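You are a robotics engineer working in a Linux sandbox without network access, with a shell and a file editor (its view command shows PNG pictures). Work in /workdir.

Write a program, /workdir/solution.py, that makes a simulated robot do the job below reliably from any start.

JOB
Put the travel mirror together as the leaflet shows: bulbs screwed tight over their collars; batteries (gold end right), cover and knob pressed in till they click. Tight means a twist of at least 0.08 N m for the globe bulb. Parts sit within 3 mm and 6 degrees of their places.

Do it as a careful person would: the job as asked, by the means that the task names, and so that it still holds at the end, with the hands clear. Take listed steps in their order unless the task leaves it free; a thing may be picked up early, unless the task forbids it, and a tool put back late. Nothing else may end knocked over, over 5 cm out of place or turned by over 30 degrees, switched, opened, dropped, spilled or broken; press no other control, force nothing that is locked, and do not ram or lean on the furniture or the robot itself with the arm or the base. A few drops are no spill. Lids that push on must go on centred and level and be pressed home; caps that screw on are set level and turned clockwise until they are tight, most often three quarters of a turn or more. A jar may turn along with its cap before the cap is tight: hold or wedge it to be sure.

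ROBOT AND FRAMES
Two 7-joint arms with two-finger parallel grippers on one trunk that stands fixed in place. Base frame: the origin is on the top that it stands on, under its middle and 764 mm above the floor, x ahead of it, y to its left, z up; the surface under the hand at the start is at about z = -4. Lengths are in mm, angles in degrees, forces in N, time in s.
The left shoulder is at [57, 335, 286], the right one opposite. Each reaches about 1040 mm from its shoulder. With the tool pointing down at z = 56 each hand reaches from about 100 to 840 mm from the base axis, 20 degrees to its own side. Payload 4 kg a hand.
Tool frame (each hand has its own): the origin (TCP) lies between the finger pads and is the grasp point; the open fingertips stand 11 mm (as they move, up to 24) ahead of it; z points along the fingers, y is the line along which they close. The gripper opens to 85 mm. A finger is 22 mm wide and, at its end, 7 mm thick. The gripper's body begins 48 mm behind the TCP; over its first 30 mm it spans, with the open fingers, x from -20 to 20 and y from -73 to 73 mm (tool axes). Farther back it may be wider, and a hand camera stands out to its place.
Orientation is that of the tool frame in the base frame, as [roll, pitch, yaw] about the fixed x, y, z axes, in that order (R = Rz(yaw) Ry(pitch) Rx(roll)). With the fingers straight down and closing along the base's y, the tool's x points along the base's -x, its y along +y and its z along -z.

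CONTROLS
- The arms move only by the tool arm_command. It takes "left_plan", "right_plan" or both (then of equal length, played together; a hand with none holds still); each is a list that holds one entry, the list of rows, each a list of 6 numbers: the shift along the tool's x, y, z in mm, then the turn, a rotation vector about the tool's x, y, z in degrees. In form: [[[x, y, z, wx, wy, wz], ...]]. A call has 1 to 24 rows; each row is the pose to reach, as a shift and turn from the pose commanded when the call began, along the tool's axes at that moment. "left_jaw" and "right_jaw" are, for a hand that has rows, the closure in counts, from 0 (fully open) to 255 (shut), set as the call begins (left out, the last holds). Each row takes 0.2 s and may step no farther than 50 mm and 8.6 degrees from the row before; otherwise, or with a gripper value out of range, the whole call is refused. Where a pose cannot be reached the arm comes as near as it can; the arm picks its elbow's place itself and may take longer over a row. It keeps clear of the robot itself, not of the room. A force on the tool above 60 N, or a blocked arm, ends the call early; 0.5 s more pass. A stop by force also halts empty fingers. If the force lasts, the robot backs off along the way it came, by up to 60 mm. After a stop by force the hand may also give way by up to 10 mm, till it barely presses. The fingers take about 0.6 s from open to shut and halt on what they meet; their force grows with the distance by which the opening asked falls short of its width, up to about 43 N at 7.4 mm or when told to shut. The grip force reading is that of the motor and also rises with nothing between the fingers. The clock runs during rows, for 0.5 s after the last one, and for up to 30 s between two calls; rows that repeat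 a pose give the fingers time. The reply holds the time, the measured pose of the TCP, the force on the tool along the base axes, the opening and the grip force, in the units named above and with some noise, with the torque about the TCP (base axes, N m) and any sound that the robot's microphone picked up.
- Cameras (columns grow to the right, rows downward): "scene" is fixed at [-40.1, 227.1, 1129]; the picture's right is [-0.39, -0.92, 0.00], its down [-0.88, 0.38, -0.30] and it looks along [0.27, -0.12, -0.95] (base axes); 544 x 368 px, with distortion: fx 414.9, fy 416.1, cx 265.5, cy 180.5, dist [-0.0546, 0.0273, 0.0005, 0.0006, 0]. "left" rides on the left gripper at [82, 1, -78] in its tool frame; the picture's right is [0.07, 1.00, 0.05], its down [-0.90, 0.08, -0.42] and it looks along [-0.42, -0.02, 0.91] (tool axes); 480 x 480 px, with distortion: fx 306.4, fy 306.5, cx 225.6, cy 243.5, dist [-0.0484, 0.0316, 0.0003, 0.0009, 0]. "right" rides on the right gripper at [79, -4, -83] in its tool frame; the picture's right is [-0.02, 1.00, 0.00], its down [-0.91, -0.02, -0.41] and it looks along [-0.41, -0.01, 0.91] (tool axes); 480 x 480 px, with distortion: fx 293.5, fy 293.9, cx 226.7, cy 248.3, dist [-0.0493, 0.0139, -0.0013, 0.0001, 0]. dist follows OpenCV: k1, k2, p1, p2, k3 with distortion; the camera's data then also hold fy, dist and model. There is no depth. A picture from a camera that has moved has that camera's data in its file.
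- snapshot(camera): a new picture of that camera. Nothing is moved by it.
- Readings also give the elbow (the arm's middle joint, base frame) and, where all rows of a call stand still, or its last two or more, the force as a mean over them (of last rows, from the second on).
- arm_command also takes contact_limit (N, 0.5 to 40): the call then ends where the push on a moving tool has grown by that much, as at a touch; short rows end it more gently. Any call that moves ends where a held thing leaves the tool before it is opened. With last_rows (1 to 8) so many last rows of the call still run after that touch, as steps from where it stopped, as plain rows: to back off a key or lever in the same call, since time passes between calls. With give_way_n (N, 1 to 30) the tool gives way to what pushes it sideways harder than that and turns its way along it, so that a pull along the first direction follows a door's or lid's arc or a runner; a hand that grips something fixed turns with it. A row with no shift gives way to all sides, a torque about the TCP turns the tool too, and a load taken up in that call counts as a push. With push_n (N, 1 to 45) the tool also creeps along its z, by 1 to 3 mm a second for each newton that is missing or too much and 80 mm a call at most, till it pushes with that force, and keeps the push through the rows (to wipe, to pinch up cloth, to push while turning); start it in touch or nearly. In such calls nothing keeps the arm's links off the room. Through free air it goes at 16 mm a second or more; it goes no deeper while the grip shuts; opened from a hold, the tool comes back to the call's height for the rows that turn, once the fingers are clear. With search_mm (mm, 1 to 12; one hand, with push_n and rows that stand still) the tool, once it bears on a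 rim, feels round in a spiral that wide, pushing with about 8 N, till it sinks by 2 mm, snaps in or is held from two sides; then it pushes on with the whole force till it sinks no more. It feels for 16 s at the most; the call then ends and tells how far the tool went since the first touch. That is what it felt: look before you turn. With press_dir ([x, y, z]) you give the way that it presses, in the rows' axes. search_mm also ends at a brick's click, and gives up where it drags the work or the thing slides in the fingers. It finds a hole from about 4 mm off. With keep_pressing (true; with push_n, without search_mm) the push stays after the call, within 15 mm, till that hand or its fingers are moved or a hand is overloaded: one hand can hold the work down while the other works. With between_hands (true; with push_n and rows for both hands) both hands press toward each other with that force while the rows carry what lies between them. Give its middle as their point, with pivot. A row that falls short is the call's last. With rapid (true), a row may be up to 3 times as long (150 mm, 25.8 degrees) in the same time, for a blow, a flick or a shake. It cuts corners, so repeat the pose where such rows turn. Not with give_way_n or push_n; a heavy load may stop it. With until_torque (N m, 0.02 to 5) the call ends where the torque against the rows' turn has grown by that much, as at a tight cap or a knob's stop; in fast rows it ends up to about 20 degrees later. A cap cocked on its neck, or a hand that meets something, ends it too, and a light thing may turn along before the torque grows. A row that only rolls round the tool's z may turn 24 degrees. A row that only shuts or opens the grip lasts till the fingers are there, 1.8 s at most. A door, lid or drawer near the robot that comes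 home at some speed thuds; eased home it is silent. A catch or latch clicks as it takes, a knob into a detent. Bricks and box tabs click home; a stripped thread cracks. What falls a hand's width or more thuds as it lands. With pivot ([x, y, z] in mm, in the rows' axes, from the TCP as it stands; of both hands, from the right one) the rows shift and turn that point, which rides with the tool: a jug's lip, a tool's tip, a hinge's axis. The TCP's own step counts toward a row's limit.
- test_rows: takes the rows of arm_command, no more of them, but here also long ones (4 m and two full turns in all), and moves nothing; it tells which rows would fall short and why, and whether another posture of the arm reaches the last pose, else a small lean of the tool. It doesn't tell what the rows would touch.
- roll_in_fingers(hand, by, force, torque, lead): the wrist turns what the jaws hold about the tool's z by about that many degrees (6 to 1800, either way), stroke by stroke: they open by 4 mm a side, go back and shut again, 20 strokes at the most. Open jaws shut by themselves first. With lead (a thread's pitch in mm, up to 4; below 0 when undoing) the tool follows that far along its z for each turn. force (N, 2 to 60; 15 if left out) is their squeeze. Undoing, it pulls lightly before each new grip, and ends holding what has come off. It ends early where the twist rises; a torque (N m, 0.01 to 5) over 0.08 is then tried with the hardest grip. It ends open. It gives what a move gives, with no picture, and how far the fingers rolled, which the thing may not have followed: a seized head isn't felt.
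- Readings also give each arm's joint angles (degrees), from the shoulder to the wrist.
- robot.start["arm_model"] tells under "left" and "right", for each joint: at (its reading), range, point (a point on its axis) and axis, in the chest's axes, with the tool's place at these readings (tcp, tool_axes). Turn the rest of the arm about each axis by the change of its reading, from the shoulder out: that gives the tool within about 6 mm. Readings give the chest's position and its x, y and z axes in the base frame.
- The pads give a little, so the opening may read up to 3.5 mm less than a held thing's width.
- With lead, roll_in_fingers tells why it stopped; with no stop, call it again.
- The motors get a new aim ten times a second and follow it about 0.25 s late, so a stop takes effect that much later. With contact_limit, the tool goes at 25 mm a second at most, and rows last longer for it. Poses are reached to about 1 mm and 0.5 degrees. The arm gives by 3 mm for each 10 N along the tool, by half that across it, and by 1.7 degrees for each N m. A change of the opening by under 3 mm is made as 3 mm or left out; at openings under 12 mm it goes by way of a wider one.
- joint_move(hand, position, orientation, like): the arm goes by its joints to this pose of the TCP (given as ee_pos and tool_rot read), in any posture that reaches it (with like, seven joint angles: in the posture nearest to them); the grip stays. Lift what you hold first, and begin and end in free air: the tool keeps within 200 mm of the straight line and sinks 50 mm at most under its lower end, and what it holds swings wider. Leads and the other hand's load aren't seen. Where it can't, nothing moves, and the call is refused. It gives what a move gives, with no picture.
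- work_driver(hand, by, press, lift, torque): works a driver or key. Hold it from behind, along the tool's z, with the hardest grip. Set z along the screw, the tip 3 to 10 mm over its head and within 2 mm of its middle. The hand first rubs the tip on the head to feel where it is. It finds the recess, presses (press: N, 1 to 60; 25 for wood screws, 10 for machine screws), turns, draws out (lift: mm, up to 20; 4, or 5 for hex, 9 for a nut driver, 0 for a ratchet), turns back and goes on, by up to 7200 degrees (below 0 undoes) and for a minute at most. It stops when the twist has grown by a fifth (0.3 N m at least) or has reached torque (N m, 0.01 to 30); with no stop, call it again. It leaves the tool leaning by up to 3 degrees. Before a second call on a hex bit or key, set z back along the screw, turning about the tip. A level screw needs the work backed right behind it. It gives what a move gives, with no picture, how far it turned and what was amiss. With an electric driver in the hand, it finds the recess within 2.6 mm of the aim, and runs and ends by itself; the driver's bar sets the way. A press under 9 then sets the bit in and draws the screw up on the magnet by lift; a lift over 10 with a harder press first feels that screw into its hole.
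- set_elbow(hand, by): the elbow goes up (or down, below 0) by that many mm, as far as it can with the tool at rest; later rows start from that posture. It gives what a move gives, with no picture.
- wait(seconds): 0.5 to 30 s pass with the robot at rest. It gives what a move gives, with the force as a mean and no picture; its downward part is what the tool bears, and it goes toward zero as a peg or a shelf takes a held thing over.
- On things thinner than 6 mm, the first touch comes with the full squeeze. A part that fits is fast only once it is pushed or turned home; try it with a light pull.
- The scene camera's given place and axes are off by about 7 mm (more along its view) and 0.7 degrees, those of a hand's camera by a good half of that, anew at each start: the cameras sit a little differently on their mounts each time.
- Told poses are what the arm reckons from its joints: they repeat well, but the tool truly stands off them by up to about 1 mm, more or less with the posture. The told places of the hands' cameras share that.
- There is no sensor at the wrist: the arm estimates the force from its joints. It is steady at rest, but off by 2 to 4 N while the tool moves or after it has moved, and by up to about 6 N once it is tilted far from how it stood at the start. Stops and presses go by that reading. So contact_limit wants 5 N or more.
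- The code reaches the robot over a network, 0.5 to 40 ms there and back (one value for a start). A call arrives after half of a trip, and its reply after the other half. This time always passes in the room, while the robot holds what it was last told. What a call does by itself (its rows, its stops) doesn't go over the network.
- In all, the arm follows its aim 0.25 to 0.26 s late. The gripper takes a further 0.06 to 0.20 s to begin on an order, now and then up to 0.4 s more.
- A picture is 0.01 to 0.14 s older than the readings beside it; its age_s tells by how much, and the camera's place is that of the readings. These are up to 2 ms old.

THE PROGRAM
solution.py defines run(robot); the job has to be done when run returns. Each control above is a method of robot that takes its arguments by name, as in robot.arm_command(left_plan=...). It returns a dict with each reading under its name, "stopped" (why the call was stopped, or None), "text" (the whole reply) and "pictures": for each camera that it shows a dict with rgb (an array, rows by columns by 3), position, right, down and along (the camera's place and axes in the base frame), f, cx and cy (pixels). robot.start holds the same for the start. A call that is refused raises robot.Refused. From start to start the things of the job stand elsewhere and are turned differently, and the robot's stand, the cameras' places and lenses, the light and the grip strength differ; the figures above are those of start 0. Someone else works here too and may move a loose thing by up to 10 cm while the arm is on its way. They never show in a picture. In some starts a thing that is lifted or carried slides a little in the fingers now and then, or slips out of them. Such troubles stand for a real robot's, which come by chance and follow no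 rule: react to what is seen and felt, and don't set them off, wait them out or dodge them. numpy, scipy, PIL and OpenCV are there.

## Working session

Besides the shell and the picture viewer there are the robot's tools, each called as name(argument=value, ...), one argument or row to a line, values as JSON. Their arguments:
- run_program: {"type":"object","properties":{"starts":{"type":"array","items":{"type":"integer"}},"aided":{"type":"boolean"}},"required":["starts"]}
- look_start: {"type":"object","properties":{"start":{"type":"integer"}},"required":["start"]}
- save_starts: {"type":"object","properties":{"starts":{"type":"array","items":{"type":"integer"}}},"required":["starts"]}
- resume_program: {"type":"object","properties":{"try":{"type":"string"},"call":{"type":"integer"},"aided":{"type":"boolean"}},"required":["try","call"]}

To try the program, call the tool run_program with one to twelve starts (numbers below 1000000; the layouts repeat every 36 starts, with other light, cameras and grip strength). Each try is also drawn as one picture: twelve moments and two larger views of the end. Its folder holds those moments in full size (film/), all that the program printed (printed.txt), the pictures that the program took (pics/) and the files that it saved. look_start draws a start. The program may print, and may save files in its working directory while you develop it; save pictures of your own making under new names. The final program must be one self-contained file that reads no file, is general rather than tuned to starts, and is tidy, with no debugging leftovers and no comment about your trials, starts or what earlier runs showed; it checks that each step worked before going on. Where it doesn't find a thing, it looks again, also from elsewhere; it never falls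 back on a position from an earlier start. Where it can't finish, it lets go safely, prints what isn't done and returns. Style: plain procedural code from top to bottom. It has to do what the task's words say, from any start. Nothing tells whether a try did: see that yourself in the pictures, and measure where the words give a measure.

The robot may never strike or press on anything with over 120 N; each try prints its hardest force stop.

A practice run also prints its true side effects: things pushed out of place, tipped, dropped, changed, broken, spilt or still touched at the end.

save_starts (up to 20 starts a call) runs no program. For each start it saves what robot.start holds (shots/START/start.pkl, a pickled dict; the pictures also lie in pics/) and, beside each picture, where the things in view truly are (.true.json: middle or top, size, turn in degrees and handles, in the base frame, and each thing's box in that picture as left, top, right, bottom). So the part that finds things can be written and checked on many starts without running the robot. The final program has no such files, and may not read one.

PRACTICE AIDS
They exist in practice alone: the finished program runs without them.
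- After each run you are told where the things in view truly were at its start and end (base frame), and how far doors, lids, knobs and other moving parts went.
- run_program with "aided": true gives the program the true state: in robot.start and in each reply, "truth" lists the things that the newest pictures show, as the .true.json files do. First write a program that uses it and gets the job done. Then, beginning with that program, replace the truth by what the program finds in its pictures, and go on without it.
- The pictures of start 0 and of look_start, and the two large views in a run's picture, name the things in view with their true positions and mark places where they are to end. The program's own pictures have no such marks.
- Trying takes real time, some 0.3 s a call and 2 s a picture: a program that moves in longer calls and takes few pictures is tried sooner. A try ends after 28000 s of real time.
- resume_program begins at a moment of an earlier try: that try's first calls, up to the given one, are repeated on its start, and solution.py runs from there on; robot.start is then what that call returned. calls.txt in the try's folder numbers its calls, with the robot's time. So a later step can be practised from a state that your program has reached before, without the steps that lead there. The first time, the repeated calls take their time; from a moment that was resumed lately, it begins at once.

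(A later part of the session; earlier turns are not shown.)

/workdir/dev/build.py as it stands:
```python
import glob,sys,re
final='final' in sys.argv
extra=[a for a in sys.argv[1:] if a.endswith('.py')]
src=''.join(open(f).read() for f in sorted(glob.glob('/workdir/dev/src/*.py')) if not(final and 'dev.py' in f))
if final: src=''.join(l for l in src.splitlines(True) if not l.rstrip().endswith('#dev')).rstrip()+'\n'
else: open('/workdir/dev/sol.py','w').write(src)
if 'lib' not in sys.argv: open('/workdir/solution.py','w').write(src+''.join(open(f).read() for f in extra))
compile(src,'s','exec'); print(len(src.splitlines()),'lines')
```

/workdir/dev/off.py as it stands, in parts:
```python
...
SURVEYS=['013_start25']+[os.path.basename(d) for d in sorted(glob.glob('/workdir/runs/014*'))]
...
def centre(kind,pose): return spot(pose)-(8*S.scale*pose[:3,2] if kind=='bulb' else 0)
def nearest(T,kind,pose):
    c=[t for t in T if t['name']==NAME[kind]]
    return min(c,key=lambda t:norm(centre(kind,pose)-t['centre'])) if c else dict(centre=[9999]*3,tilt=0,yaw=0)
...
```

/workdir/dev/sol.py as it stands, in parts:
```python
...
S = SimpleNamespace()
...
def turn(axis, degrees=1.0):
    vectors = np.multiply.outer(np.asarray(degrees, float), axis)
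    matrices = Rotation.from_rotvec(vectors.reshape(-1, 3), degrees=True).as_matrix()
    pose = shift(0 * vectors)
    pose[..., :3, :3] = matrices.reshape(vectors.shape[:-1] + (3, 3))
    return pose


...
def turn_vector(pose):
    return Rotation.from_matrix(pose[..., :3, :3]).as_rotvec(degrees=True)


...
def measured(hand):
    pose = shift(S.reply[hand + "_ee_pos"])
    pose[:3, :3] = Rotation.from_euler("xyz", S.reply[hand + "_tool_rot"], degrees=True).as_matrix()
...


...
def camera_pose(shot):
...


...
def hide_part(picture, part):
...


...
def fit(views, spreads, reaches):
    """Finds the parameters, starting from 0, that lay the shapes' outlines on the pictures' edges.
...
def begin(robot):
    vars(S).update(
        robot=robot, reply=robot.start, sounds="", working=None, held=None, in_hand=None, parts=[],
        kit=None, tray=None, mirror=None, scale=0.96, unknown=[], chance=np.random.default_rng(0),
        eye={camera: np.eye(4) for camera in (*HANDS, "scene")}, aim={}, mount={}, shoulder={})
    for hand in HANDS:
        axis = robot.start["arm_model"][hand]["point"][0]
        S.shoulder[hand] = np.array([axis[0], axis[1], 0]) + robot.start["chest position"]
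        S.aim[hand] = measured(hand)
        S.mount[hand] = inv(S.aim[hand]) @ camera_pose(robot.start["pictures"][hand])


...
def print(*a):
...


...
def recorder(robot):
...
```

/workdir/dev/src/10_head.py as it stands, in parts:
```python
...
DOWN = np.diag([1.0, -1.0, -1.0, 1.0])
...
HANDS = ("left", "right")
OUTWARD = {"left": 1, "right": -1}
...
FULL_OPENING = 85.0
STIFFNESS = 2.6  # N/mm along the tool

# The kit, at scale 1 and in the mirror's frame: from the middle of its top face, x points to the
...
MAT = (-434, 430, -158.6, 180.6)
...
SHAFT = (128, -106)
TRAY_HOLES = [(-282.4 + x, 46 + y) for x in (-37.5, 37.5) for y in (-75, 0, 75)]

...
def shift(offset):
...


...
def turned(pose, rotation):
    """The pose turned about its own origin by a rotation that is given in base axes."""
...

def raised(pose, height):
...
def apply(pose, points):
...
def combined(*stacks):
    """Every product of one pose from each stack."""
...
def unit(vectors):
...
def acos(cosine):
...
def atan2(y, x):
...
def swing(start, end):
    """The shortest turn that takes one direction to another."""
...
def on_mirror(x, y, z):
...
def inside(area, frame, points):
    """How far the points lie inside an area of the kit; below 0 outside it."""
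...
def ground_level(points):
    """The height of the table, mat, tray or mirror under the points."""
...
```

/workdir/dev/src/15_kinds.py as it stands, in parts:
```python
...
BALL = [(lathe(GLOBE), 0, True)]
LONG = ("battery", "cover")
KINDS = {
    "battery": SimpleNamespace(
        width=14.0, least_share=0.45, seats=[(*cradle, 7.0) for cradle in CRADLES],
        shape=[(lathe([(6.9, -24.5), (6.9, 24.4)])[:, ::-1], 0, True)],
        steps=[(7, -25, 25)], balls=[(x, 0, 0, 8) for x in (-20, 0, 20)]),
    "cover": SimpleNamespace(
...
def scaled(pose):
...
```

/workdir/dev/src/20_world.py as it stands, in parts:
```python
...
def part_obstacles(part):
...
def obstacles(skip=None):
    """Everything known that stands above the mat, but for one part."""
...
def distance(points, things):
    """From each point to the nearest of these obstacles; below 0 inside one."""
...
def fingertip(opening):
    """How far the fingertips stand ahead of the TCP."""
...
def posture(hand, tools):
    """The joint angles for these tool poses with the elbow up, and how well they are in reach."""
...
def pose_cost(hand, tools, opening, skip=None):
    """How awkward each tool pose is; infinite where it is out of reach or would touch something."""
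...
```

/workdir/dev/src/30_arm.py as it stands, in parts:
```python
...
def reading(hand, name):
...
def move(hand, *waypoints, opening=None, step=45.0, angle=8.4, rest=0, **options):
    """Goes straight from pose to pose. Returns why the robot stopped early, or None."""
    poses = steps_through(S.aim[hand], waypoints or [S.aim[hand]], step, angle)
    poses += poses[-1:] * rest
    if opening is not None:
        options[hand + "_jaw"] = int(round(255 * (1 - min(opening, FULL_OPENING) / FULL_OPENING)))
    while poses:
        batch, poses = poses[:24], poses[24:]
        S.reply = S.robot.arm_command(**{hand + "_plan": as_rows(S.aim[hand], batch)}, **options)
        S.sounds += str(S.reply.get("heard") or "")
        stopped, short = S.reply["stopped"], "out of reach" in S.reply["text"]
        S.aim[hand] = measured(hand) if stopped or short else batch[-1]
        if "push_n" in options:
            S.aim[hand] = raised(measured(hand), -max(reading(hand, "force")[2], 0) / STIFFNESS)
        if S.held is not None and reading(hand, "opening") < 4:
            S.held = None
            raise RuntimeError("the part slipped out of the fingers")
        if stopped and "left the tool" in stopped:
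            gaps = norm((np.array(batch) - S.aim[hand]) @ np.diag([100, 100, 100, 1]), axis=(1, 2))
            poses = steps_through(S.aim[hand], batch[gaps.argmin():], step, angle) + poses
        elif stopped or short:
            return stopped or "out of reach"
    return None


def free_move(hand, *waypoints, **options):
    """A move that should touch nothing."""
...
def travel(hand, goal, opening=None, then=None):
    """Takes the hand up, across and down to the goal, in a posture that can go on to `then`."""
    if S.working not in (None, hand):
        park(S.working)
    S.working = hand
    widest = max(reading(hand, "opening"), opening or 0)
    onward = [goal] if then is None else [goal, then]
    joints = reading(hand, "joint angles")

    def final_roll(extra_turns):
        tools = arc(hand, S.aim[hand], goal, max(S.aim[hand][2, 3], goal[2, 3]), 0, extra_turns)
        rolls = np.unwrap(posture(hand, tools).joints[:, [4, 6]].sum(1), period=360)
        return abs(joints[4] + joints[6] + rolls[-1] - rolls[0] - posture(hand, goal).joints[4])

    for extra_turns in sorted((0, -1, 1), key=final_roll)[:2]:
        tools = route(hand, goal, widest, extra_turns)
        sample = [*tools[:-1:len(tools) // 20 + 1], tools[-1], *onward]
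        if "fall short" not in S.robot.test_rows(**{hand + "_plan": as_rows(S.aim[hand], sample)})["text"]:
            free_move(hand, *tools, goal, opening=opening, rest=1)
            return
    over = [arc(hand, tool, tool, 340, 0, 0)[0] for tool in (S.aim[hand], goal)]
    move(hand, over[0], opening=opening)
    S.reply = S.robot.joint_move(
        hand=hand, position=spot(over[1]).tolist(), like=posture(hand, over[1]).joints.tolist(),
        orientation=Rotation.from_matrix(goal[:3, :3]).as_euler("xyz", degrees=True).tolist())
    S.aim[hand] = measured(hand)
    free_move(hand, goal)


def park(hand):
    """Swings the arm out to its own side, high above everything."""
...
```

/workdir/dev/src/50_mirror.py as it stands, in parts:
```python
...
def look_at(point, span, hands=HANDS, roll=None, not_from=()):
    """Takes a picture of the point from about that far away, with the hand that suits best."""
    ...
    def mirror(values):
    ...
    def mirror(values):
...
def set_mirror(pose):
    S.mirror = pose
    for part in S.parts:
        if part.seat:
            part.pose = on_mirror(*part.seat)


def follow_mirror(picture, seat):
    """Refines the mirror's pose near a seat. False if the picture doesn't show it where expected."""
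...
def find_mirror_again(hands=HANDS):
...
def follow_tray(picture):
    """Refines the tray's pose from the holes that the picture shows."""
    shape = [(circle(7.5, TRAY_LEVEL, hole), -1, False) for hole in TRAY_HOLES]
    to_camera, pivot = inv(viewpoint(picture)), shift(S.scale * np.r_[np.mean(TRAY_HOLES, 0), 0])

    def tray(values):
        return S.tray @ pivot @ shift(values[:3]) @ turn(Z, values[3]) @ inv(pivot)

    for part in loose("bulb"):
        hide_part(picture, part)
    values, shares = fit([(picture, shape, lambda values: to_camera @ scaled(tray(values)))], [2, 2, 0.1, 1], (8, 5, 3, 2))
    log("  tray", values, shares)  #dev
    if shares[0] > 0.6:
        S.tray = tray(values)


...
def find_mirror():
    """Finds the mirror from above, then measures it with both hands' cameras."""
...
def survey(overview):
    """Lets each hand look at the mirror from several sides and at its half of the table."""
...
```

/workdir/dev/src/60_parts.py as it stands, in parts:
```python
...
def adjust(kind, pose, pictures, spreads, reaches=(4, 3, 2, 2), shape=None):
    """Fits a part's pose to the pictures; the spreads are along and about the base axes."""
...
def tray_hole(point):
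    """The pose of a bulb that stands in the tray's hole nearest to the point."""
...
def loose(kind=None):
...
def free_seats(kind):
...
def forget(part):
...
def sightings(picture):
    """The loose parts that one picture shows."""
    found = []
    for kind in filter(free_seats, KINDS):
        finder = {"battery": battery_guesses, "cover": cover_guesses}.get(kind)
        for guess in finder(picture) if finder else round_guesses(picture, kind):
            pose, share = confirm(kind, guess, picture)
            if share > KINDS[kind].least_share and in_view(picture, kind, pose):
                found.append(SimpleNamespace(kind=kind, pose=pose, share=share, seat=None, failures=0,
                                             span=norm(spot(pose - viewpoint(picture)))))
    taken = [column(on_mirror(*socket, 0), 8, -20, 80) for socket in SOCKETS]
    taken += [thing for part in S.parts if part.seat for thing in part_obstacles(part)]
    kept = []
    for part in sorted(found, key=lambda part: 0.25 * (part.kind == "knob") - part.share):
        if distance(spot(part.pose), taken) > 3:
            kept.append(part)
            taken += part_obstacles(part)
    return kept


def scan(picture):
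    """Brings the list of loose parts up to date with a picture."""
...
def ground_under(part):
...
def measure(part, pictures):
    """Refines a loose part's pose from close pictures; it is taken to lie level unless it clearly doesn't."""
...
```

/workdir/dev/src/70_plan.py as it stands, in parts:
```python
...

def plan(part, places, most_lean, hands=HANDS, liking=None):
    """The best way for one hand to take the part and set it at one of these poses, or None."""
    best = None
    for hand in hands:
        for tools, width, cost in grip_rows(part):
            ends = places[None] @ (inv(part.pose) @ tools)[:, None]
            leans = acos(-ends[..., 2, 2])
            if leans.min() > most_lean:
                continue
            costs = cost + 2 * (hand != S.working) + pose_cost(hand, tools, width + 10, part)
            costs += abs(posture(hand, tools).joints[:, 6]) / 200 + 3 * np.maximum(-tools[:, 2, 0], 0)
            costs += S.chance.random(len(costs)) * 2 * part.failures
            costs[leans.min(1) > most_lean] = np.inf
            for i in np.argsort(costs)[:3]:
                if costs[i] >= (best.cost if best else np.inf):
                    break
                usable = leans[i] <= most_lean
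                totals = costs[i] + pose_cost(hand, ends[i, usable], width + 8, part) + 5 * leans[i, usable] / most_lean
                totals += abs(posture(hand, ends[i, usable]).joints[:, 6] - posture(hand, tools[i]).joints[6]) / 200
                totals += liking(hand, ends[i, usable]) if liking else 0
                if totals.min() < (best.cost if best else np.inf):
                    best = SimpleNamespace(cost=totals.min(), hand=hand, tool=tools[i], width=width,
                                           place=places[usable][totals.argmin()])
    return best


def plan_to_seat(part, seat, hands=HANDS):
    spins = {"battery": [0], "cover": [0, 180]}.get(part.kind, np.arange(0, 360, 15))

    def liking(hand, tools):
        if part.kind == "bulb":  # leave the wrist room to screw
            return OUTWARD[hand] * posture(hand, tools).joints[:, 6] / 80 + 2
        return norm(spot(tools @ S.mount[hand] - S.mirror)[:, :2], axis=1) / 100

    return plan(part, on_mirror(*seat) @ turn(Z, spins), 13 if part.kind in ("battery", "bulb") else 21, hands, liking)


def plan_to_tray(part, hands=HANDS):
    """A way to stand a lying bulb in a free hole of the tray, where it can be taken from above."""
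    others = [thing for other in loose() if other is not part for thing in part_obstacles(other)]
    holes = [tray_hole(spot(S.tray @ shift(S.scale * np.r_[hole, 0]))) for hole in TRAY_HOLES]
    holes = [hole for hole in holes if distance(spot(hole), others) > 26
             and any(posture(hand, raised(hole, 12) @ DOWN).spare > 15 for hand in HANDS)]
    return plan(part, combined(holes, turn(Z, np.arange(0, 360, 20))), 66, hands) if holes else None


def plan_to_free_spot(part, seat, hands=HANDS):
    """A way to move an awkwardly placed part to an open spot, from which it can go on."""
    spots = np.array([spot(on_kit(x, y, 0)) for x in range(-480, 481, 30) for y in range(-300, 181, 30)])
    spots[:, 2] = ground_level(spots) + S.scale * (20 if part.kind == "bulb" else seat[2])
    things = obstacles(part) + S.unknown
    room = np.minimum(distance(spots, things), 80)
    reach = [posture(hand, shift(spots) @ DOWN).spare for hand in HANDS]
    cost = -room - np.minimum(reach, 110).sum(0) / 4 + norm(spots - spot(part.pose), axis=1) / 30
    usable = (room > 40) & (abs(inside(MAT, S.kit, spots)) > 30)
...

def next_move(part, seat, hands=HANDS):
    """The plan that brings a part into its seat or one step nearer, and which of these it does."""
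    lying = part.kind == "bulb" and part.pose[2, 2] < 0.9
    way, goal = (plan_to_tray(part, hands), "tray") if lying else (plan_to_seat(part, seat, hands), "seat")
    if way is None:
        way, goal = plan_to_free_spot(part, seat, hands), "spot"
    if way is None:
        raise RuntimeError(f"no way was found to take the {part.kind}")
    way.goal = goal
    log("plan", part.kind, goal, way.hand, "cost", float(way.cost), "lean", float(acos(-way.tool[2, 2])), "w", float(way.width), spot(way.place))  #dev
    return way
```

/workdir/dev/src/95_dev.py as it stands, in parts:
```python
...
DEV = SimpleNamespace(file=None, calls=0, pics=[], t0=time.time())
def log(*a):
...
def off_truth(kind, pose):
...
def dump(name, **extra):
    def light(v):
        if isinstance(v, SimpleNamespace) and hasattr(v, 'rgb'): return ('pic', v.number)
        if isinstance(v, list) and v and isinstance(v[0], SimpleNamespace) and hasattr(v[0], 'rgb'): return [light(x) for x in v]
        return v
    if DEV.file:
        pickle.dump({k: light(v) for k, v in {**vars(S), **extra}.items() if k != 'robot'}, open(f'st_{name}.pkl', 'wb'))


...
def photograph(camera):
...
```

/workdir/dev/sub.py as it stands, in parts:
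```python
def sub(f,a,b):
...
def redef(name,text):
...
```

```bash
cd /workdir; ls -la dev/src dev/st | head -40; grep -n "BALL\|def ground_under" dev/src/*.py; grep -n "^def " dev/src/80_handle.py dev/src/90_job.py
```

```text
dev/src:
total 104
drwxr-xr-x 2 agent agent  4096 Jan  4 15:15 .
drwxr-xr-x 5 agent agent  4096 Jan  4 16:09 ..
-rw-r--r-- 1 agent agent  4834 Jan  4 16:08 10_head.py
-rw-r--r-- 1 agent agent  2034 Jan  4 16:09 15_kinds.py
-rw-r--r-- 1 agent agent  6580 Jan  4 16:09 20_world.py
-rw-r--r-- 1 agent agent  6941 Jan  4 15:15 30_arm.py
-rw-r--r-- 1 agent agent  8491 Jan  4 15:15 40_vision.py
-rw-r--r-- 1 agent agent 12181 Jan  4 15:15 50_mirror.py
-rw-r--r-- 1 agent agent 12710 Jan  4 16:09 60_parts.py
-rw-r--r-- 1 agent agent  7003 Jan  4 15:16 70_plan.py
-rw-r--r-- 1 agent agent  8429 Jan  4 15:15 80_handle.py
-rw-r--r-- 1 agent agent  3330 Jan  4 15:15 90_job.py
-rw-r--r-- 1 agent agent  3505 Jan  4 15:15 95_dev.py

dev/st:
total 35180
drwxr-xr-x 2 agent agent    4096 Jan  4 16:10 .
drwxr-xr-x 5 agent agent    4096 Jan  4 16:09 ..
-rw-r--r-- 1 agent agent 3271223 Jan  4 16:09 013_start25.pkl
-rw-r--r-- 1 agent agent 3272986 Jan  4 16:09 014_start0.pkl
-rw-r--r-- 1 agent agent 3272969 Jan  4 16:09 014_start1.pkl
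-rw-r--r-- 1 agent agent 3271450 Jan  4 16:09 014_start10.pkl
-rw-r--r-- 1 agent agent 3271838 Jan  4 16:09 014_start18.pkl
-rw-r--r-- 1 agent agent 3272413 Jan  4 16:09 014_start23.pkl
-rw-r--r-- 1 agent agent 3271460 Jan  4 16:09 014_start28.pkl
-rw-r--r-- 1 agent agent 3271383 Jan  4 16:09 014_start31.pkl
-rw-r--r-- 1 agent agent 3273207 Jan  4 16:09 014_start33.pkl
-rw-r--r-- 1 agent agent 3271393 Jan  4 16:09 014_start6.pkl
-rw-r--r-- 1 agent agent 3274611 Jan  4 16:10 014_start9.pkl
dev/src/15_kinds.py:7:BALL = [(lathe(GLOBE), 0, True)]
dev/src/60_parts.py:212:def ground_under(part):
dev/src/60_parts.py:221:        pose, shares = adjust(kind, shift(spot(pose)), pictures, [3, 3, 3, 0.01, 0.01, 0.01], (7, 5, 3, 2), BALL)
dev/src/80_handle.py:3:def take(part, seat):
dev/src/80_handle.py:41:def check_grip(picture):
dev/src/80_handle.py:66:def lower(hand, place, limit=9):
dev/src/80_handle.py:75:def height_over(hand, place):
dev/src/80_handle.py:80:def feel_in(hand, place):
dev/src/80_handle.py:87:def ease(hand):
dev/src/80_handle.py:92:def let_go(hand, lift=32):
dev/src/80_handle.py:98:def press_home(hand, top):
dev/src/80_handle.py:118:def click_in(hand, part, place):
dev/src/80_handle.py:137:def stroke(hand, place, sense):
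dev/src/80_handle.py:151:def screw_in(hand, place):
dev/src/90_job.py:3:def begin(robot):
dev/src/90_job.py:15:def advance(part, seat):
dev/src/90_job.py:48:def recover():
dev/src/90_job.py:60:def fill(kind):
dev/src/90_job.py:75:def run(robot):
```

```bash
cd /workdir; cat > dev/x1.py <<'E'


def run(robot):
    robot = recorder(robot)
    begin(robot)
    h = 'left'
    for name, rows in (('roll+z', [[0, 0, .16 * k, 0, 0, -23 * k] for k in (1, 2, 3)]), ('shift then roll', [[1, 1, 1, .3, .2, 0]] + [list(np.r_[1, 1, 1, turn_vector(turn([.3, .2, 0]) @ turn(Z, -23 * k))].round(4)) for k in (1, 2, 3)]),
                       ('shift then roll2', [[1, 1, 1, 0, 0, -23 * k] for k in (0, 1, 2, 3)])):
        try:
            S.reply = robot.arm_command(left_plan=[[list(map(float, r)) for r in rows]]); print(name, 'ok')
        except robot.Refused as e: print(name, e)
    for by in (-150, 300):
        S.reply = robot.set_elbow(hand=h, by=by); print(by, S.reply['left_elbow'], S.reply['t'], posture(h, measured(h)).elbow)
E
python3 dev/build.py dev/x1.py
```

```text
1592 lines
```

run_program(
  starts=[0],
  aided=true,
)

```text
start 0: the program ran to its end; ended at 10 s after 5 calls; force stops 0; side effects: none; picture: runs/016_start0/film.png
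truly, at the start (base frame, mm): travel mirror middle [328.0, 94.0, 22.0], turned -92.0 degrees; chrome collar middle [285.0, -116.0, 12.0], turned -92.0 degrees; chrome collar middle [144.0, -297.0, 4.0], turned -9.0 degrees; chrome collar middle [59.0, -180.0, 4.0], turned 16.0 degrees; chrome collar middle [75.0, -66.0, 4.0], turned 162.0 degrees; chrome collar middle [217.0, -300.0, 12.0], turned -76.0 degrees; chrome collar middle [217.0, -242.0, 12.0], turned -92.0 degrees; globe bulb middle [447.0, 321.0, 34.0], turned -92.0 degrees; globe bulb middle [489.0, 198.0, 23.0], turned 179.0 degrees; globe bulb middle [350.0, 474.0, 23.0], turned -94.0 degrees; globe bulb middle [496.0, 389.0, 25.0], turned -15.0 degrees; globe bulb middle [501.0, 456.0, 23.0], turned 23.0 degrees; globe bulb middle [436.0, 471.0, 23.0], turned -110.0 degrees; battery middle [364.0, -117.0, 11.0], turned -2.0 degrees; battery middle [363.0, -164.0, 11.0], turned 178.0 degrees; battery middle [362.0, -211.0, 11.0], turned 178.0 degrees
truly, at the end (base frame, mm): travel mirror middle [328.0, 94.0, 22.0], turned -92.0 degrees; chrome collar middle [285.0, -116.0, 12.0], turned -92.0 degrees; chrome collar middle [144.0, -297.0, 4.0], turned -9.0 degrees; chrome collar middle [59.0, -180.0, 4.0], turned 16.0 degrees; chrome collar middle [75.0, -66.0, 4.0], turned 162.0 degrees; chrome collar middle [217.0, -300.0, 12.0], turned -76.0 degrees; chrome collar middle [217.0, -242.0, 12.0], turned -92.0 degrees; globe bulb middle [447.0, 321.0, 34.0], turned -92.0 degrees; globe bulb middle [489.0, 198.0, 23.0], turned 179.0 degrees; globe bulb middle [350.0, 474.0, 23.0], turned -94.0 degrees; globe bulb middle [496.0, 389.0, 25.0], turned -15.0 degrees; globe bulb middle [501.0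, 456.0, 23.0], turned 23.0 degrees; globe bulb middle [436.0, 471.0, 23.0], turned -110.0 degrees; battery middle [364.0, -117.0, 11.0], turned -2.0 degrees; battery middle [363.0, -164.0, 11.0], turned 178.0 degrees; battery middle [362.0, -211.0, 11.0], turned 178.0 degrees
roll+z ok
shift then roll ok
shift then roll2 ok
-150 [316.9, 39.3, 450.1] 6.7 [167.78 317.43 692.47]
300 [165.2, 252.9, 686.0] 10.2 [167.23 317.75 692.62]
```

```bash
cd /workdir; cat runs/016_start0/log.txt | cut -c1-300
```

```text
#1 t2 arm l plan=3 p [463.5, 283.8, 277.7] F [0 0 0] Tz -0.07 op 85.3/0 j [ 5 15 -2 94 0 71 104]
PRINT roll+z ok
#2 t3 arm l plan=4 p [461.9, 282.8, 276.6] F [-1 0 -1] Tz -0.06 op 85.3/0 j [ 43 18 49 96 -15 72 51]
PRINT shift then roll ok
#3 t5 arm l plan=4 p [462.1, 281.8, 275.7] F [ 0 -1 -2] Tz 0.05 op 85.3/0 j [ 59 45 100 97 -45 92 16]
PRINT shift then roll2 ok
#4 t7 set l by=-150 p [462.5, 282.0, 275.6] F [0 0 0] Tz 0.06 op 85.3/0 j [ 51 66 123 97 -60 117 33] left hand out of reach, approached as far as the arm can: row 1
PRINT -150 [316.9, 39.3, 450.1] 6.70 [167.78 317.43 692.47]
#5 t10 set l by=300 p [462.4, 282.5, 276.1] F [-2 0 0] Tz 0.02 op 85.3/0 j [ 40 17 44 96 -13 71 -20] left hand out of reach, approached as far as the arm can: row 1
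PRINT 300 [165.2, 252.9, 686.0] 10.20 [167.23 317.75 692.62]
```

```bash
cd /workdir/dev; cat > src/80_handle.py <<'E'
# ---------------------------------------------------------------- taking and setting down

def inspect(part, seat):
    """Looks closely at a loose part and measures it. Returns the pictures."""
    way = plan_to_seat(part, seat) if part.pose[2, 2] > 0.9 else plan_to_tray(part)
    hands, roll = ([way.hand], posture(way.hand, way.tool).joints[6]) if way else (HANDS, None)
    pictures = [look_at(spot(part.pose), 260 if part.kind == "cover" else 220, hands, roll)]
    scan(pictures[0])
    if all(other is not part for other in S.parts):
        scan(look_at(spot(part.pose), 340))
        raise RuntimeError(f"the {part.kind} is not where it was seen")
    if part.pose[2, 2] < 0.99 if part.kind == "bulb" else np.ptp(ground_under(part)) > 1 or part.failures:
        pictures.append(look_at(spot(part.pose), 220, [S.working], roll, pictures))
    if part.kind == "bulb":
        follow_tray(pictures[0])
    measure(part, pictures)
    return pictures


def take(part, way, pictures):
    """Grips the part as planned, after a last look from just above it, and lifts it."""
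    hand, before = way.hand, part.pose
    travel(hand, raised(way.tool, 45), way.width + 22, then=way.tool)
    picture = photograph(hand)
    measure(part, [other for other in pictures if other.camera == hand or part.kind == "bulb"] + [picture])
    if part.kind == "bulb":
        part.pose = shift(spot(part.pose - before)) @ turned(before, swing(before[:3, 2], part.pose[:3, 2]))
    tool = (shift(spot(part.pose - before)) if part.kind == "bulb" else part.pose @ inv(before)) @ way.tool
    if norm(turn_vector(inv(before) @ part.pose)) > 14:
        raise RuntimeError(f"the {part.kind} lies otherwise than it seemed")
    if move(hand, raised(tool, 32), tool, opening=way.width + 10, contact_limit=9):
        raise RuntimeError(f"the fingers met something on their way to the {part.kind}")
    move(hand, opening=0, rest=1)
    if not -4 < reading(hand, "opening") - way.width < 2.5:
        raise RuntimeError(f"the fingers did not close on the {part.kind}'s sides")
    S.held, S.in_hand = part, inv(measured(hand)) @ part.pose
    if way.width < S.scale * KINDS[part.kind].width or part.kind != "bulb":  # the pads square it up
        axis = S.in_hand[:3, 0 if part.kind in LONG else 2]
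        S.in_hand = turned(S.in_hand, swing(axis, unit(axis * (X + Z))))
    S.in_hand[1, 3] = 0
    if move(hand, raised(tool, 20), contact_limit=12):
        raise RuntimeError(f"the {part.kind} is held fast")


def check_grip(picture):
    """Measures how the held part sits in the fingers, as it may have slid."""
    part, believed = S.held, S.in_hand
    to_camera = inv(S.mount[picture.camera] @ S.eye[picture.camera])
    shape, pitches = (BALL, [0]) if part.kind == "bulb" else (KINDS[part.kind].shape, [0, -10, 10])
    spreads = [1.5, 0.3, 0.6, 0.01, 0.01 if part.kind == "bulb" else 1.5, 0.01]
    fits = []
    for x, z, pitch in [(x, z, pitch) for x in (0, -4, 4) for z in (0, -3, 3) for pitch in pitches]:
        start = shift([x, 0, z]) @ turned(believed, turn(Y, pitch))

        def in_hand(values):
            return shift(values[:3]) @ turned(start, turn(values[3:6]))

        values, shares = fit([(picture, shape, lambda values: to_camera @ scaled(in_hand(values)))], spreads, (6, 4, 3, 2))
        fits.append((shares[0] + 0.05 * (not fits) + 0.05 * (not pitch), in_hand(values)))
        if fits[0][0] > 0.9:
            break
    share, found = max(fits, key=lambda result: result[0])
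    log("  in hand", spot(believed), "moved", spot(found - believed), turn_vector(found @ inv(believed)), float(share), len(fits))  #dev
    if share > 0.6:
        S.in_hand = found if norm(turn_vector(found @ inv(believed))) > 3 else shift(spot(found - believed)) @ believed
    part.pose = picture.tool @ S.in_hand
    hide_part(picture, part)


def lower(hand, place, limit=9):
    """Lowers the held part into a place until it bears. Returns how high above it that was."""
    tool = place @ inv(S.in_hand)
    free_move(hand, raised(tool, 26), step=25, rest=1)
    move(hand, raised(tool, -1.5), contact_limit=limit)
    return height_over(hand, place)


def height_over(hand, place):
    log("  over place", spot(measured(hand) @ S.in_hand - place))  #dev
    return (measured(hand) @ S.in_hand - place)[2, 3]


def feel_in(hand, place):
    """Feels round for the opening with the held part. Returns how high above its place it then is."""
    move(hand, rest=1, push_n=9, search_mm=4, press_dir=(-S.aim[hand][2, :3]).tolist())
    ease(hand)
    return height_over(hand, place)


def ease(hand):
    """Takes the push off what the hand bears on."""
    move(hand, raised(S.aim[hand], measured(hand)[2, 3] - S.aim[hand][2, 3]), step=8)


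def let_go(hand):
    if S.held:
        S.held.pose, S.held = measured(hand) @ S.in_hand, None
    move(hand, opening=reading(hand, "opening") + 9, rest=1)
    S.aim[hand] = measured(hand)
    move(hand, raised(S.aim[hand], 50), step=17)


def set_down(hand, place, in_hole):
    if lower(hand, place, 7) > 5 and (not in_hole or feel_in(hand, place) > 5):
        raise RuntimeError(f"the {S.held.kind} does not go down where it was to be set")
    let_go(hand)


# ---------------------------------------------------------------- fitting the parts

def push_in(hand, place):
    """Pushes a held battery, cover or knob into its seat, as hard as the grip allows."""
    kind, height = S.held.kind, lower(hand, place)
    if height > (8 if kind == "battery" else 5) and "snap" not in S.sounds:
        height = feel_in(hand, place)
    if "snap" not in S.sounds:
        if height > 8:
            raise RuntimeError(f"the {kind} does not go into its seat")
        move(hand, raised(S.aim[hand], -height - 8), step=2.5, contact_limit=18)
        height_over(hand, place)  #dev
    ease(hand)


def press_home(part):
    """Presses on a part with the shut fingertips, harder and harder, until it clicks."""
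    top = spot(raised(part.pose, S.scale * part.seat[2]))
    tools = combined(shift(top), turn(Z, np.arange(0, 360, 15)), turn(Y, [0, 8, 16]), DOWN @ shift(-Z * fingertip(0)))
    hand, above = best_tool(raised(tools, 18), 0, None, lambda hand, tools: (
        acos(-tools[:, 2, 2]) / 2 + norm(turn_vector(inv(S.aim[hand]) @ tools), axis=1) / 30))
    travel(hand, above, 0)
    move(hand, raised(above, -24), contact_limit=8)
    touch = measured(hand)  #dev
    for force in (22, 34, 44, 52):
        if "snap" not in S.sounds:
            deeper = (force - max(reading(hand, "force")[2], 0)) / 3.3
            move(hand, raised(S.aim[hand], -deeper), step=3, rest=1)
    log("  pressed", float(touch[2, 3] - above[2, 3] + 18), float(measured(hand)[2, 3] - above[2, 3] + 18), S.sounds)  #dev
    move(hand, raised(above, 25), step=15)


def start_thread(hand, place):
    """Sets the held bulb in its socket and gives it a first half turn, so that the thread takes."""
    if lower(hand, place, 7) > 12.5 * S.scale and feel_in(hand, place) > 12.5 * S.scale:
        raise RuntimeError("the bulb does not go into its socket")
    tool = S.aim[hand]
    axis = shift(spot(tool @ S.in_hand))
    tools = axis @ turn(Z, -np.arange(8, 190, 8)) @ inv(axis) @ tool
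    reachable = posture(hand, tools).spare > min(0, posture(hand, tool).spare)
    move(hand, *tools[:max(np.argmin(np.r_[reachable, False]), 1)], push_n=5, until_torque=0.3)
    height_over(hand, place)  #dev
    ease(hand)
    move(hand, raised(S.aim[hand], 2.5), step=1.3, rest=2)  #dev
    move(hand, raised(S.aim[hand], -2.5), step=1.3, rest=1)  #dev


def tighten(part):
    """Screws a started bulb in from above, stroke by stroke, until it withstands the twist twice."""
    width, lead = S.scale * KINDS["bulb"].width, S.scale * THREAD_LEAD
    grips = turn(Z, np.arange(0, 360, 15)) @ DOWN @ shift(Z * (10 - fingertip(width)))
    hand, tool = best_tool(part.pose @ grips, width + 8, part, lambda hand, tools: (
        abs(OUTWARD[hand] * posture(hand, tools).joints[:, 6] + 105) / 20))
    grip = inv(part.pose) @ tool
    travel(hand, raised(tool, 48), width + 16, then=tool)
    offset = seen_offset(part)
    if offset is None or norm(offset[:2]) > 5:
        part.seat = None
        raise RuntimeError("the bulb does not stand upright in its socket")
    tool = part.pose @ grip
    if move(hand, raised(tool, 32), tool, opening=width + 8, contact_limit=9):
        raise RuntimeError("the fingers met something on their way to the bulb")
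    for _ in range(8):
        move(hand, opening=width - 4, rest=1)
        if reading(hand, "grip_force") < 5:
            part.seat = None
            raise RuntimeError("the bulb is not in its socket")
        sweep = np.clip(165 - OUTWARD[hand] * reading(hand, "joint angles")[6], 60, 280)
        angles = np.linspace(0, sweep, 13)
        stroke = raised(tool @ turn(Z, angles), -lead * angles / 360)
        stopped = move(hand, *raised(stroke[1:], -0.7), angle=23.9, until_torque=TIGHT) or ""
        done = norm(turn_vector(inv(measured(hand)) @ stroke), axis=1).argmin()
        sunk = lead * angles[done] / 360
        tool, part.proud = raised(tool, -min(sunk, part.proud + 1)), max(part.proud - sunk, -1)
        if "torque" in stopped and move(hand, S.aim[hand] @ turn(Z, 15), angle=3.1, until_torque=TIGHT):
            part.proud = 0
            move(hand, S.aim[hand] @ turn(Z, 1.5), rest=2)  #dev
            let_go(hand)
            return
        move(hand, stroke[done], opening=width + 7)
        move(hand, *tool @ turn(Z, angles[done::-1]), angle=23.9)
    raise RuntimeError("the bulb does not get tight")


def seen_offset(part):
    """Looks at a fitted part. Returns how far it is from where it should be, or None if it isn't seen."""
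    picture = photograph(S.working)
    shape = BALL if part.kind == "bulb" else KINDS[part.kind].shape
    set_mirror(S.mirror)
    pose, shares = adjust(part.kind, part.pose, [picture], [1, 1, 1, 1, 1, 1], (9, 6, 3, 2), shape)
    follow_mirror(picture, part.seat)
    log("  in seat", part.kind, spot(inv(part.pose) @ pose), turn_vector(inv(part.pose) @ pose), shares, off_truth(part.kind, part.pose))  #dev
    return spot(inv(part.pose) @ pose) if shares[0] > 0.35 else None


E
cat > src/90_job.py <<'E'
# ---------------------------------------------------------------- the job

def begin(robot):
    vars(S).update(
        robot=robot, reply=robot.start, sounds="", working=None, held=None, in_hand=None, parts=[],
        kit=None, tray=None, mirror=None, scale=0.96, unknown=[], chance=np.random.default_rng(0),
        eye={camera: np.eye(4) for camera in (*HANDS, "scene")}, aim={}, mount={}, shoulder={})
    for hand in HANDS:
        axis = robot.start["arm_model"][hand]["point"][0]
        S.shoulder[hand] = np.array([axis[0], axis[1], 0]) + robot.start["chest position"]
        S.aim[hand] = measured(hand)
        S.mount[hand] = inv(S.aim[hand]) @ camera_pose(robot.start["pictures"][hand])


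def advance(part, seat):
    """Takes a loose part and sets it in the seat, or sets it down where it can be taken better."""
    pictures = inspect(part, seat)
    way = next_move(part, seat)
    local, hand = inv(S.mirror) @ way.place, way.hand
    take(part, way, pictures)
    tool = way.place @ inv(S.in_hand)
    travel(hand, raised(tool, 62), then=tool)
    picture = photograph(hand)
    check_grip(picture)
    if way.goal != "seat":
        set_down(hand, way.place, way.goal == "tray")
        return
    if not follow_mirror(picture, seat):
        find_mirror_again([hand])
        travel(hand, raised(S.mirror @ local @ inv(S.in_hand), 62))
    place, S.sounds = S.mirror @ local, ""
    if part.kind == "bulb":
        start_thread(hand, place)
    elif part.kind != "collar":
        push_in(hand, place)
    elif lower(hand, place) > 4 and feel_in(hand, place) > 10:
        raise RuntimeError("the collar does not go over its socket")
    part.seat, part.proud = seat, height_over(hand, place) if part.kind == "bulb" else 0
    let_go(hand)
    finish(part)


def finish(part):
    """Presses or screws home a part that is in its seat, and checks that it sits right."""
    set_mirror(S.mirror)
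    if part.kind == "bulb":
        tighten(part)
    elif part.kind != "collar" and "snap" not in S.sounds:
        press_home(part)
        if "snap" not in S.sounds:
            part.seat = None
            raise RuntimeError(f"the {part.kind} did not click")
    seen_offset(part)
    part.done = True


def recover():
    """After a failed step: lifts the hand clear and sets down what it still holds."""
    hand, part = S.working, S.held
    if hand is None:
        return
    if part is None or move(hand, raised(S.aim[hand], 30), contact_limit=8):
        let_go(hand)
        return
    part.pose = measured(hand) @ S.in_hand
    spins = turn(Z, np.arange(0, 360, 20))
    in_hole = part.kind == "bulb" and part.pose[2, 2] > 0.95
    places = combined(free_holes(part), spins) if in_hole else np.concatenate(open_places(part))
    if part.kind == "bulb":
        places = places @ turn(Z, atan2(part.pose[2, 1], -part.pose[2, 0]))
    _, tool = best_tool(places @ inv(S.in_hand), reading(hand, "opening") + 9, part,
                        lambda hand, tools: 3 * S.chance.random(len(tools)), [hand])
    travel(hand, raised(tool, 62), then=tool)
    check_grip(photograph(hand))
    set_down(hand, places[norm(places - tool @ S.in_hand, axis=(1, 2)).argmin()], in_hole)


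def search(kind):
    """Looks over the table, from near the hand outward, until it finds a loose part of that kind."""
    inner = [(x, y) for x in (-390, -130, 130, 390) for y in (-200, -20, 150)]
    outer = [(x, y) for x in (-590, 590) for y in (-250, 0, 250)] + [(x, y) for x in (-380, 380) for y in (-380, 380)]
    here = spot(S.aim[S.working or "left"])
    for ring in (inner, outer + [(-130, -380), (130, -380)]):
        for place in sorted((spot(on_kit(x, y, MAT_LEVEL)) for x, y in ring), key=lambda place: norm(place - here)):
            if loose(kind):
                return
            attempt(lambda: scan(look_at(place, S.chance.uniform(270, 340), roll=S.chance.uniform(-90, 90))))


def attempt(step, *arguments):
    """Runs one step. Returns whether it worked."""
    try:
        step(*arguments)
    except (RuntimeError, S.robot.Refused) as trouble:
        print("Trouble:", trouble)
        return False
    return True


def fill(kind, seats):
    """Fits parts of one kind until these seats are taken."""
    searches = 0
    for _ in range(4 * len(seats) + 6):
        unfinished = [part for part in S.parts if part.kind == kind and part.seat and not part.done and part.failures < 6]
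        free = [seat for seat in free_seats(kind) if seat in seats]
        dump(DEV.calls)  #dev
        if unfinished:
            part = unfinished[0]
            worked = attempt(finish, part)
        elif free and loose(kind):
            part = min(loose(kind), key=lambda part: part.failures - part.share - 0.9 * (part.pose[2, 2] > 0.9))
            log("=====", kind, spot(part.pose), "->", np.array(free[0]))  #dev
            worked = attempt(advance, part, free[part.failures % len(free)])
        elif free and searches < 2:
            log("===== search", kind)  #dev
            search(kind)
            searches += not loose(kind)
            continue
        else:
            return
        if not worked:
            part.failures += 1
            if not any(attempt(recover) for _ in range(4)):
                raise RuntimeError(f"the {kind} could not be set down")
            if part.failures > 4 and part.seat is None:
                forget(part)


def assemble():
    for hand in sorted(HANDS, key=lambda hand: -OUTWARD[hand] * S.aim[hand][1, 3]):
        park(hand)
    for picture in survey(find_mirror()):
        scan(picture)
    fill("battery", KINDS["battery"].seats)
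    if not free_seats("battery"):
        fill("cover", KINDS["cover"].seats)
    fill("knob", KINDS["knob"].seats)
    fill("collar", KINDS["collar"].seats)
    fill("bulb", [seat for seat, under in zip(KINDS["bulb"].seats, KINDS["collar"].seats)
                  if under not in free_seats("collar")])


def withdraw():
    """Lowers anything that is still held until it bears, lets go and takes the hand away."""
    if S.held:
        move(S.working, raised(S.aim[S.working], -S.aim[S.working][2, 3]), contact_limit=7)
        let_go(S.working)
    if S.working:
        park(S.working)


def run(robot):
    robot = recorder(robot)  #dev
    begin(robot)
    attempt(assemble)
    attempt(withdraw)
    for kind in KINDS:
        missing = len(KINDS[kind].seats) - sum(part.kind == kind and part.done for part in S.parts)
        if missing:
            print(f"Not done: {missing} x {kind}.")


E
python3 - <<'E'
from sub import *
sub('10_head.py','STIFFNESS = 2.6  # N/mm along the tool\n','STIFFNESS = 2.6  # N/mm along the tool\n')
sub('10_head.py','TRAY_HOLES = [','THREAD_LEAD = 2.5\nTIGHT = 0.25  # N m: well over the 0.08 that is asked for, and over the reading\'s drift\nTRAY_HOLES = [')
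sub('60_parts.py','''share=share, seat=None, failures=0,
                                             span=''','''share=share, seat=None, proud=0, done=False,
                                             failures=0, span=''')
sub('50_mirror.py','part.pose = on_mirror(*part.seat)','part.pose = raised(on_mirror(*part.seat), part.proud)')
sub('50_mirror.py','''    for part in loose("bulb"):
        hide_part(picture, part)
''','''    picture = SimpleNamespace(**{**vars(picture), "clear": picture.clear.copy()})
    for part in loose("bulb"):
        hide_part(picture, part)
''')
sub('30_arm.py','''            free_move(hand, *tools, goal, opening=opening, rest=1)
            return
''','''            free_move(hand, *tools, goal, opening=opening, rest=1)
            if norm(reading(hand, "elbow") - posture(hand, goal).elbow) > 210:
                S.reply = S.robot.set_elbow(hand=hand, by=float(posture(hand, goal).elbow[2] - reading(hand, "elbow")[2] - 8))
            return
''')
sub('30_arm.py','''            S.held = None
            raise''','''            S.held.pose, S.held = shift([*spot(measured(hand))[:2], S.mirror[2, 3]]), None
            raise''')
redef('plan_to_tray','''
def free_holes(part):
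    """The poses of a bulb in those holes of the tray that are free and can be reached from above."""
    others = [thing for other in loose() if other is not part for thing in part_obstacles(other)]
    holes = [tray_hole(spot(S.tray @ shift(S.scale * np.r_[hole, 0]))) for hole in TRAY_HOLES]
    return [hole for hole in holes if distance(spot(hole), others) > 26
            and any(posture(hand, raised(hole, 12) @ DOWN).spare > 15 for hand in HANDS)]


def plan_to_tray(part):
    """A way to stand a lying bulb in the tray, where it can be taken from above."""
    holes = free_holes(part) if part.kind == "bulb" else []
    return plan(part, combined(holes, turn(Z, np.arange(0, 360, 20))), 66) if holes else None
''')
redef('plan_to_free_spot','''
def open_places(part):
    """For a few spots with room around them, the best first, the poses in which the part can rest there."""
    spots = apply(scaled(S.kit), np.array([(x, y, 0) for x in range(-480, 481, 30) for y in range(-300, 181, 30)]))
    spots[:, 2] = ground_level(spots) + S.scale * min(KINDS[part.kind].seats[0][2], 20)
    things = obstacles(part) + S.unknown
    room = np.minimum(distance(spots, things), 80)
    reach = [posture(hand, shift(spots) @ DOWN).spare for hand in HANDS]
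    cost = -room - np.minimum(reach, 110).sum(0) / 4 + norm(spots - spot(part.pose), axis=1) / 20
    usable = (room > 40) & (abs(inside(MAT, S.kit, spots)) > 30) & (np.max(reach, 0) > 15)
    chosen = []
    for point in spots[usable][np.argsort(cost[usable])]:
        if len(chosen) < 10 and all(norm(point - spot(other[0])) > 80 for other in chosen):
            places = shift(point) @ turn(Z, atan2(S.kit[1, 0], S.kit[0, 0]) + np.arange(0, 360, 30))
            places = places @ turn(Y, 68 * (part.kind == "bulb"))
            body = apply(scaled(places), np.array(KINDS[part.kind].balls, float)[:, :3])
            places = places[(distance(body, things).min(1) > 25) & (np.ptp(ground_level(body), axis=1) < 1)]
            chosen += [places] if len(places) else []
    return chosen


def plan_to_free_spot(part, seat):
    """A way to move an awkwardly placed part to an open spot, from which it can go on."""
    for places in open_places(part):
        onward, pose = [], part.pose
        for part.pose in places if part.kind in (*LONG, "bulb") else places[:1]:
            way = plan_to_tray(part) if part.kind == "bulb" else plan_to_seat(part, seat)
            onward.append(way.cost if way else np.inf)
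        part.pose = pose
        if np.isfinite(min(onward)):
            places = places[np.resize(onward, len(places)) < min(onward) + 8]
            rolls = turn(Z, np.arange(0, 360, 30) if part.kind == "bulb" else 0)
            way = plan(part, combined(places, rolls), 62)
            if way:
                return way
    return None
''')
redef('next_move','''
def next_move(part, seat):
    """The plan that brings a part into its seat or one step nearer, and which of these it does."""
    lying = part.kind == "bulb" and part.pose[2, 2] < 0.9
    way, goal = (plan_to_tray(part), "tray") if lying else (plan_to_seat(part, seat), "seat")
    if way is None:
        way, goal = plan_to_free_spot(part, seat), "spot"
    if way is None:
        raise RuntimeError(f"no way was found to take the {part.kind}")
    way.goal = goal
    log("plan", part.kind, goal, way.hand, "cost", float(way.cost), "lean", float(acos(-way.tool[2, 2])), "w", float(way.width), spot(way.place))  #dev
    return way


def best_tool(tools, opening, skip, liking, hands=HANDS):
    """The hand and the one of these tool poses that suit best."""
    costs = {hand: pose_cost(hand, tools, opening, skip) + liking(hand, tools) + 5 * (hand != S.working) for hand in hands}
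    hand = min(hands, key=lambda hand: costs[hand].min(initial=np.inf))
    if not np.isfinite(costs[hand]).any():
        raise RuntimeError("no hand can get there")
    return hand, tools[costs[hand].argmin()]
''')
sub('70_plan.py','def plan(part, places, most_lean, hands=HANDS, liking=None):','def plan(part, places, most_lean, liking=None):')
sub('70_plan.py','''    for hand in hands:
        for tools, width''','''    for hand in HANDS:
        for tools, width''')
sub('70_plan.py','cost + 2 * (hand != S.working)','cost + 4 * (hand != S.working)')
sub('70_plan.py','def plan_to_seat(part, seat, hands=HANDS):','def plan_to_seat(part, seat):')
sub('70_plan.py','else 21, hands, liking)','else 21, liking)')
sub('95_dev.py',"if k != 'robot'}","if k not in ('robot', 'dark')}")
E
cat > t23.py <<'E'
from off import *
def true_pose(part,T):
    t=nearest(T,part.kind,part.pose)
    if norm(centre(part.kind,part.pose)-t['centre'])>15: return
    if part.kind=='bulb':
        a=part.pose[:3,2];d=spot(part.pose)-t['centre']
        yaw=atan2(d[1],d[0]) if acos(a[2])>125 or acos(a[2])<50 else atan2(a[1],a[0])
        P=turn(Z,yaw)@turn(Y,t['tilt']);part.pose=shift(t['centre'])@P@shift(8*S.scale*Z)
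    elif part.kind=='collar': part.pose=shift(t['centre'])@(shift(-spot(part.pose))@part.pose if t['tilt']>5 else np.eye(4))
    else: part.pose=shift(t['centre'])@turn(Z,atan2(part.pose[1,0],part.pose[0,0]))
def load(d):
    st,T=pickle.load(open(f'/workdir/dev/st/{d}.pkl','rb'));vars(S).update(st)
    for part in loose(): true_pose(part,T);part.proud=0;part.done=False
    return T
if __name__=='__main__':
  for d in SURVEYS[int(sys.argv[1])::2]:
    load(d);o=[d[9:]]
    for kind in KINDS:
        o.append('| %s'%(kind[:3]))
        for part,seat in zip(sorted(loose(kind),key=lambda p:-p.share-(p.pose[2,2]>.9)),KINDS[kind].seats):
            t0=time.time();s=''
            try:
                for _ in range(4):
                    w=next_move(part,seat);s+='%s%s%d'%(w.goal[:2] if w.goal!='seat' else '',w.hand[0].upper(),acos(-w.tool[2,2]))+('(c%d)'%w.cost if w.cost>14 else '');S.working=w.hand;part.pose=w.place
                    if w.goal=='seat': break
                    s+='>'
            except RuntimeError: s+='NONE'+str(spot(part.pose).round())
            part.seat=seat;set_mirror(S.mirror)
            o.append(s+('[%ds]'%(time.time()-t0) if time.time()-t0>6 else ''))
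    print(*o)
E
cd ..; python3 dev/build.py; export OMP_NUM_THREADS=1; (python3 dev/t23.py 0 & python3 dev/t23.py 1; wait)
```

```text
1709 lines
0 | bat L12(c16) L0 L0 L0 | cov L19 | kno L3 | col L6 L6 L0 L20 L0 | bul L0 spL15>trL59>L0 trL29(c25)>L0 trL29(c25)>L0 trL29(c25)>L0 spL14>trR42>L0
10 | bat R0 R0 R0 R0 | cov R20 | kno R4 | col L12(c15) L0 L12 L0 L8 L0 | bul L0 L0 spL12>trL29>L6 spL0>trL29>L0 trL42>L0 trL11(c16)>L0
23 | bat R0 R0 R0 R6 | cov R0 | kno R6 | col R6 R0 R6 R19 L6 R6 | bul R0 R0 R0 trR42>R0 trR29(c14)>R0 trR52>R0
31 | bat R0 R0 R0 L6(c15) | cov L6 | kno L18 | col L20 L20 L11 L0 spR29>R0 R6 | bul R0 R0 trR12(c17)>R0 trL15>L0 trR12(c22)>R0 trR29>R0
6 | bat R0 R0 L0 R0 | cov R0 | kno R2 | col L0 L0 L12 L0 L0 L0 | bul NONE[497. 225.  14.][26s] spL0(c22)>trL15>L0 NONE[396. 205.  19.][27s] spL0>trL15>L0 spL12>trR51>R0 trL29(c22)>L0
25 | bat spR29>R0 R0 R0 R0 | cov L19(c18) | kno L9 | col L0 R0 R0 R0 R12 L0 | bul R0 R0 spR0>trL29>R0 spR15>trL29>R0 trR12(c22)>R0 trR42>R0
1 | bat R12 R5 L0 R1(c18) | cov R0 | kno R6 | col R18 L12(c16) spR39>R0 L0 L0 L0 | bul L0 trR42(c15)>R0 spR12(c20)>trR51>R0 trR29(c14)>R0 NONE[473. 184.  16.][28s]
18 | bat R0 R5 R0 R0 | cov L12(c16) | kno L3 | col L0 L0 L0 L0 L0 R20(c15) | bul spL0>trL59>L0 trL42(c33)>L0 trL29(c16)>L0 trL12>L0 spL0>trL29>L0 trL29(c14)>L0
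28 | bat L0 L0 L0 L4 | cov L12 | kno L2 | col L0 L0 L0 L0 L0 L0 | bul L0 L0 spL12(c18)>trL29>L0 spL12(c18)>trR42>L0 trL42>L0 spL15>trL15>L0
33 | bat R0 R0 R0 R0 | cov L5 | kno L3 | col L0 L0 L0 L0 L12 | bul L0 L0 L0 trL29>L0 trL29(c19)>L0 spL12(c14)>trL59>L0
9 | bat R12(c18) spR0>L0 spR0>L0 R6(c14) | cov L6 | kno R2 | col R0 R12 R0 R0 R0 R0 | bul R0 R0 spR12>trL29>L0[6s] trL29>R0 trR29(c21)>R0 spR15>trR29>R0[6s]
```

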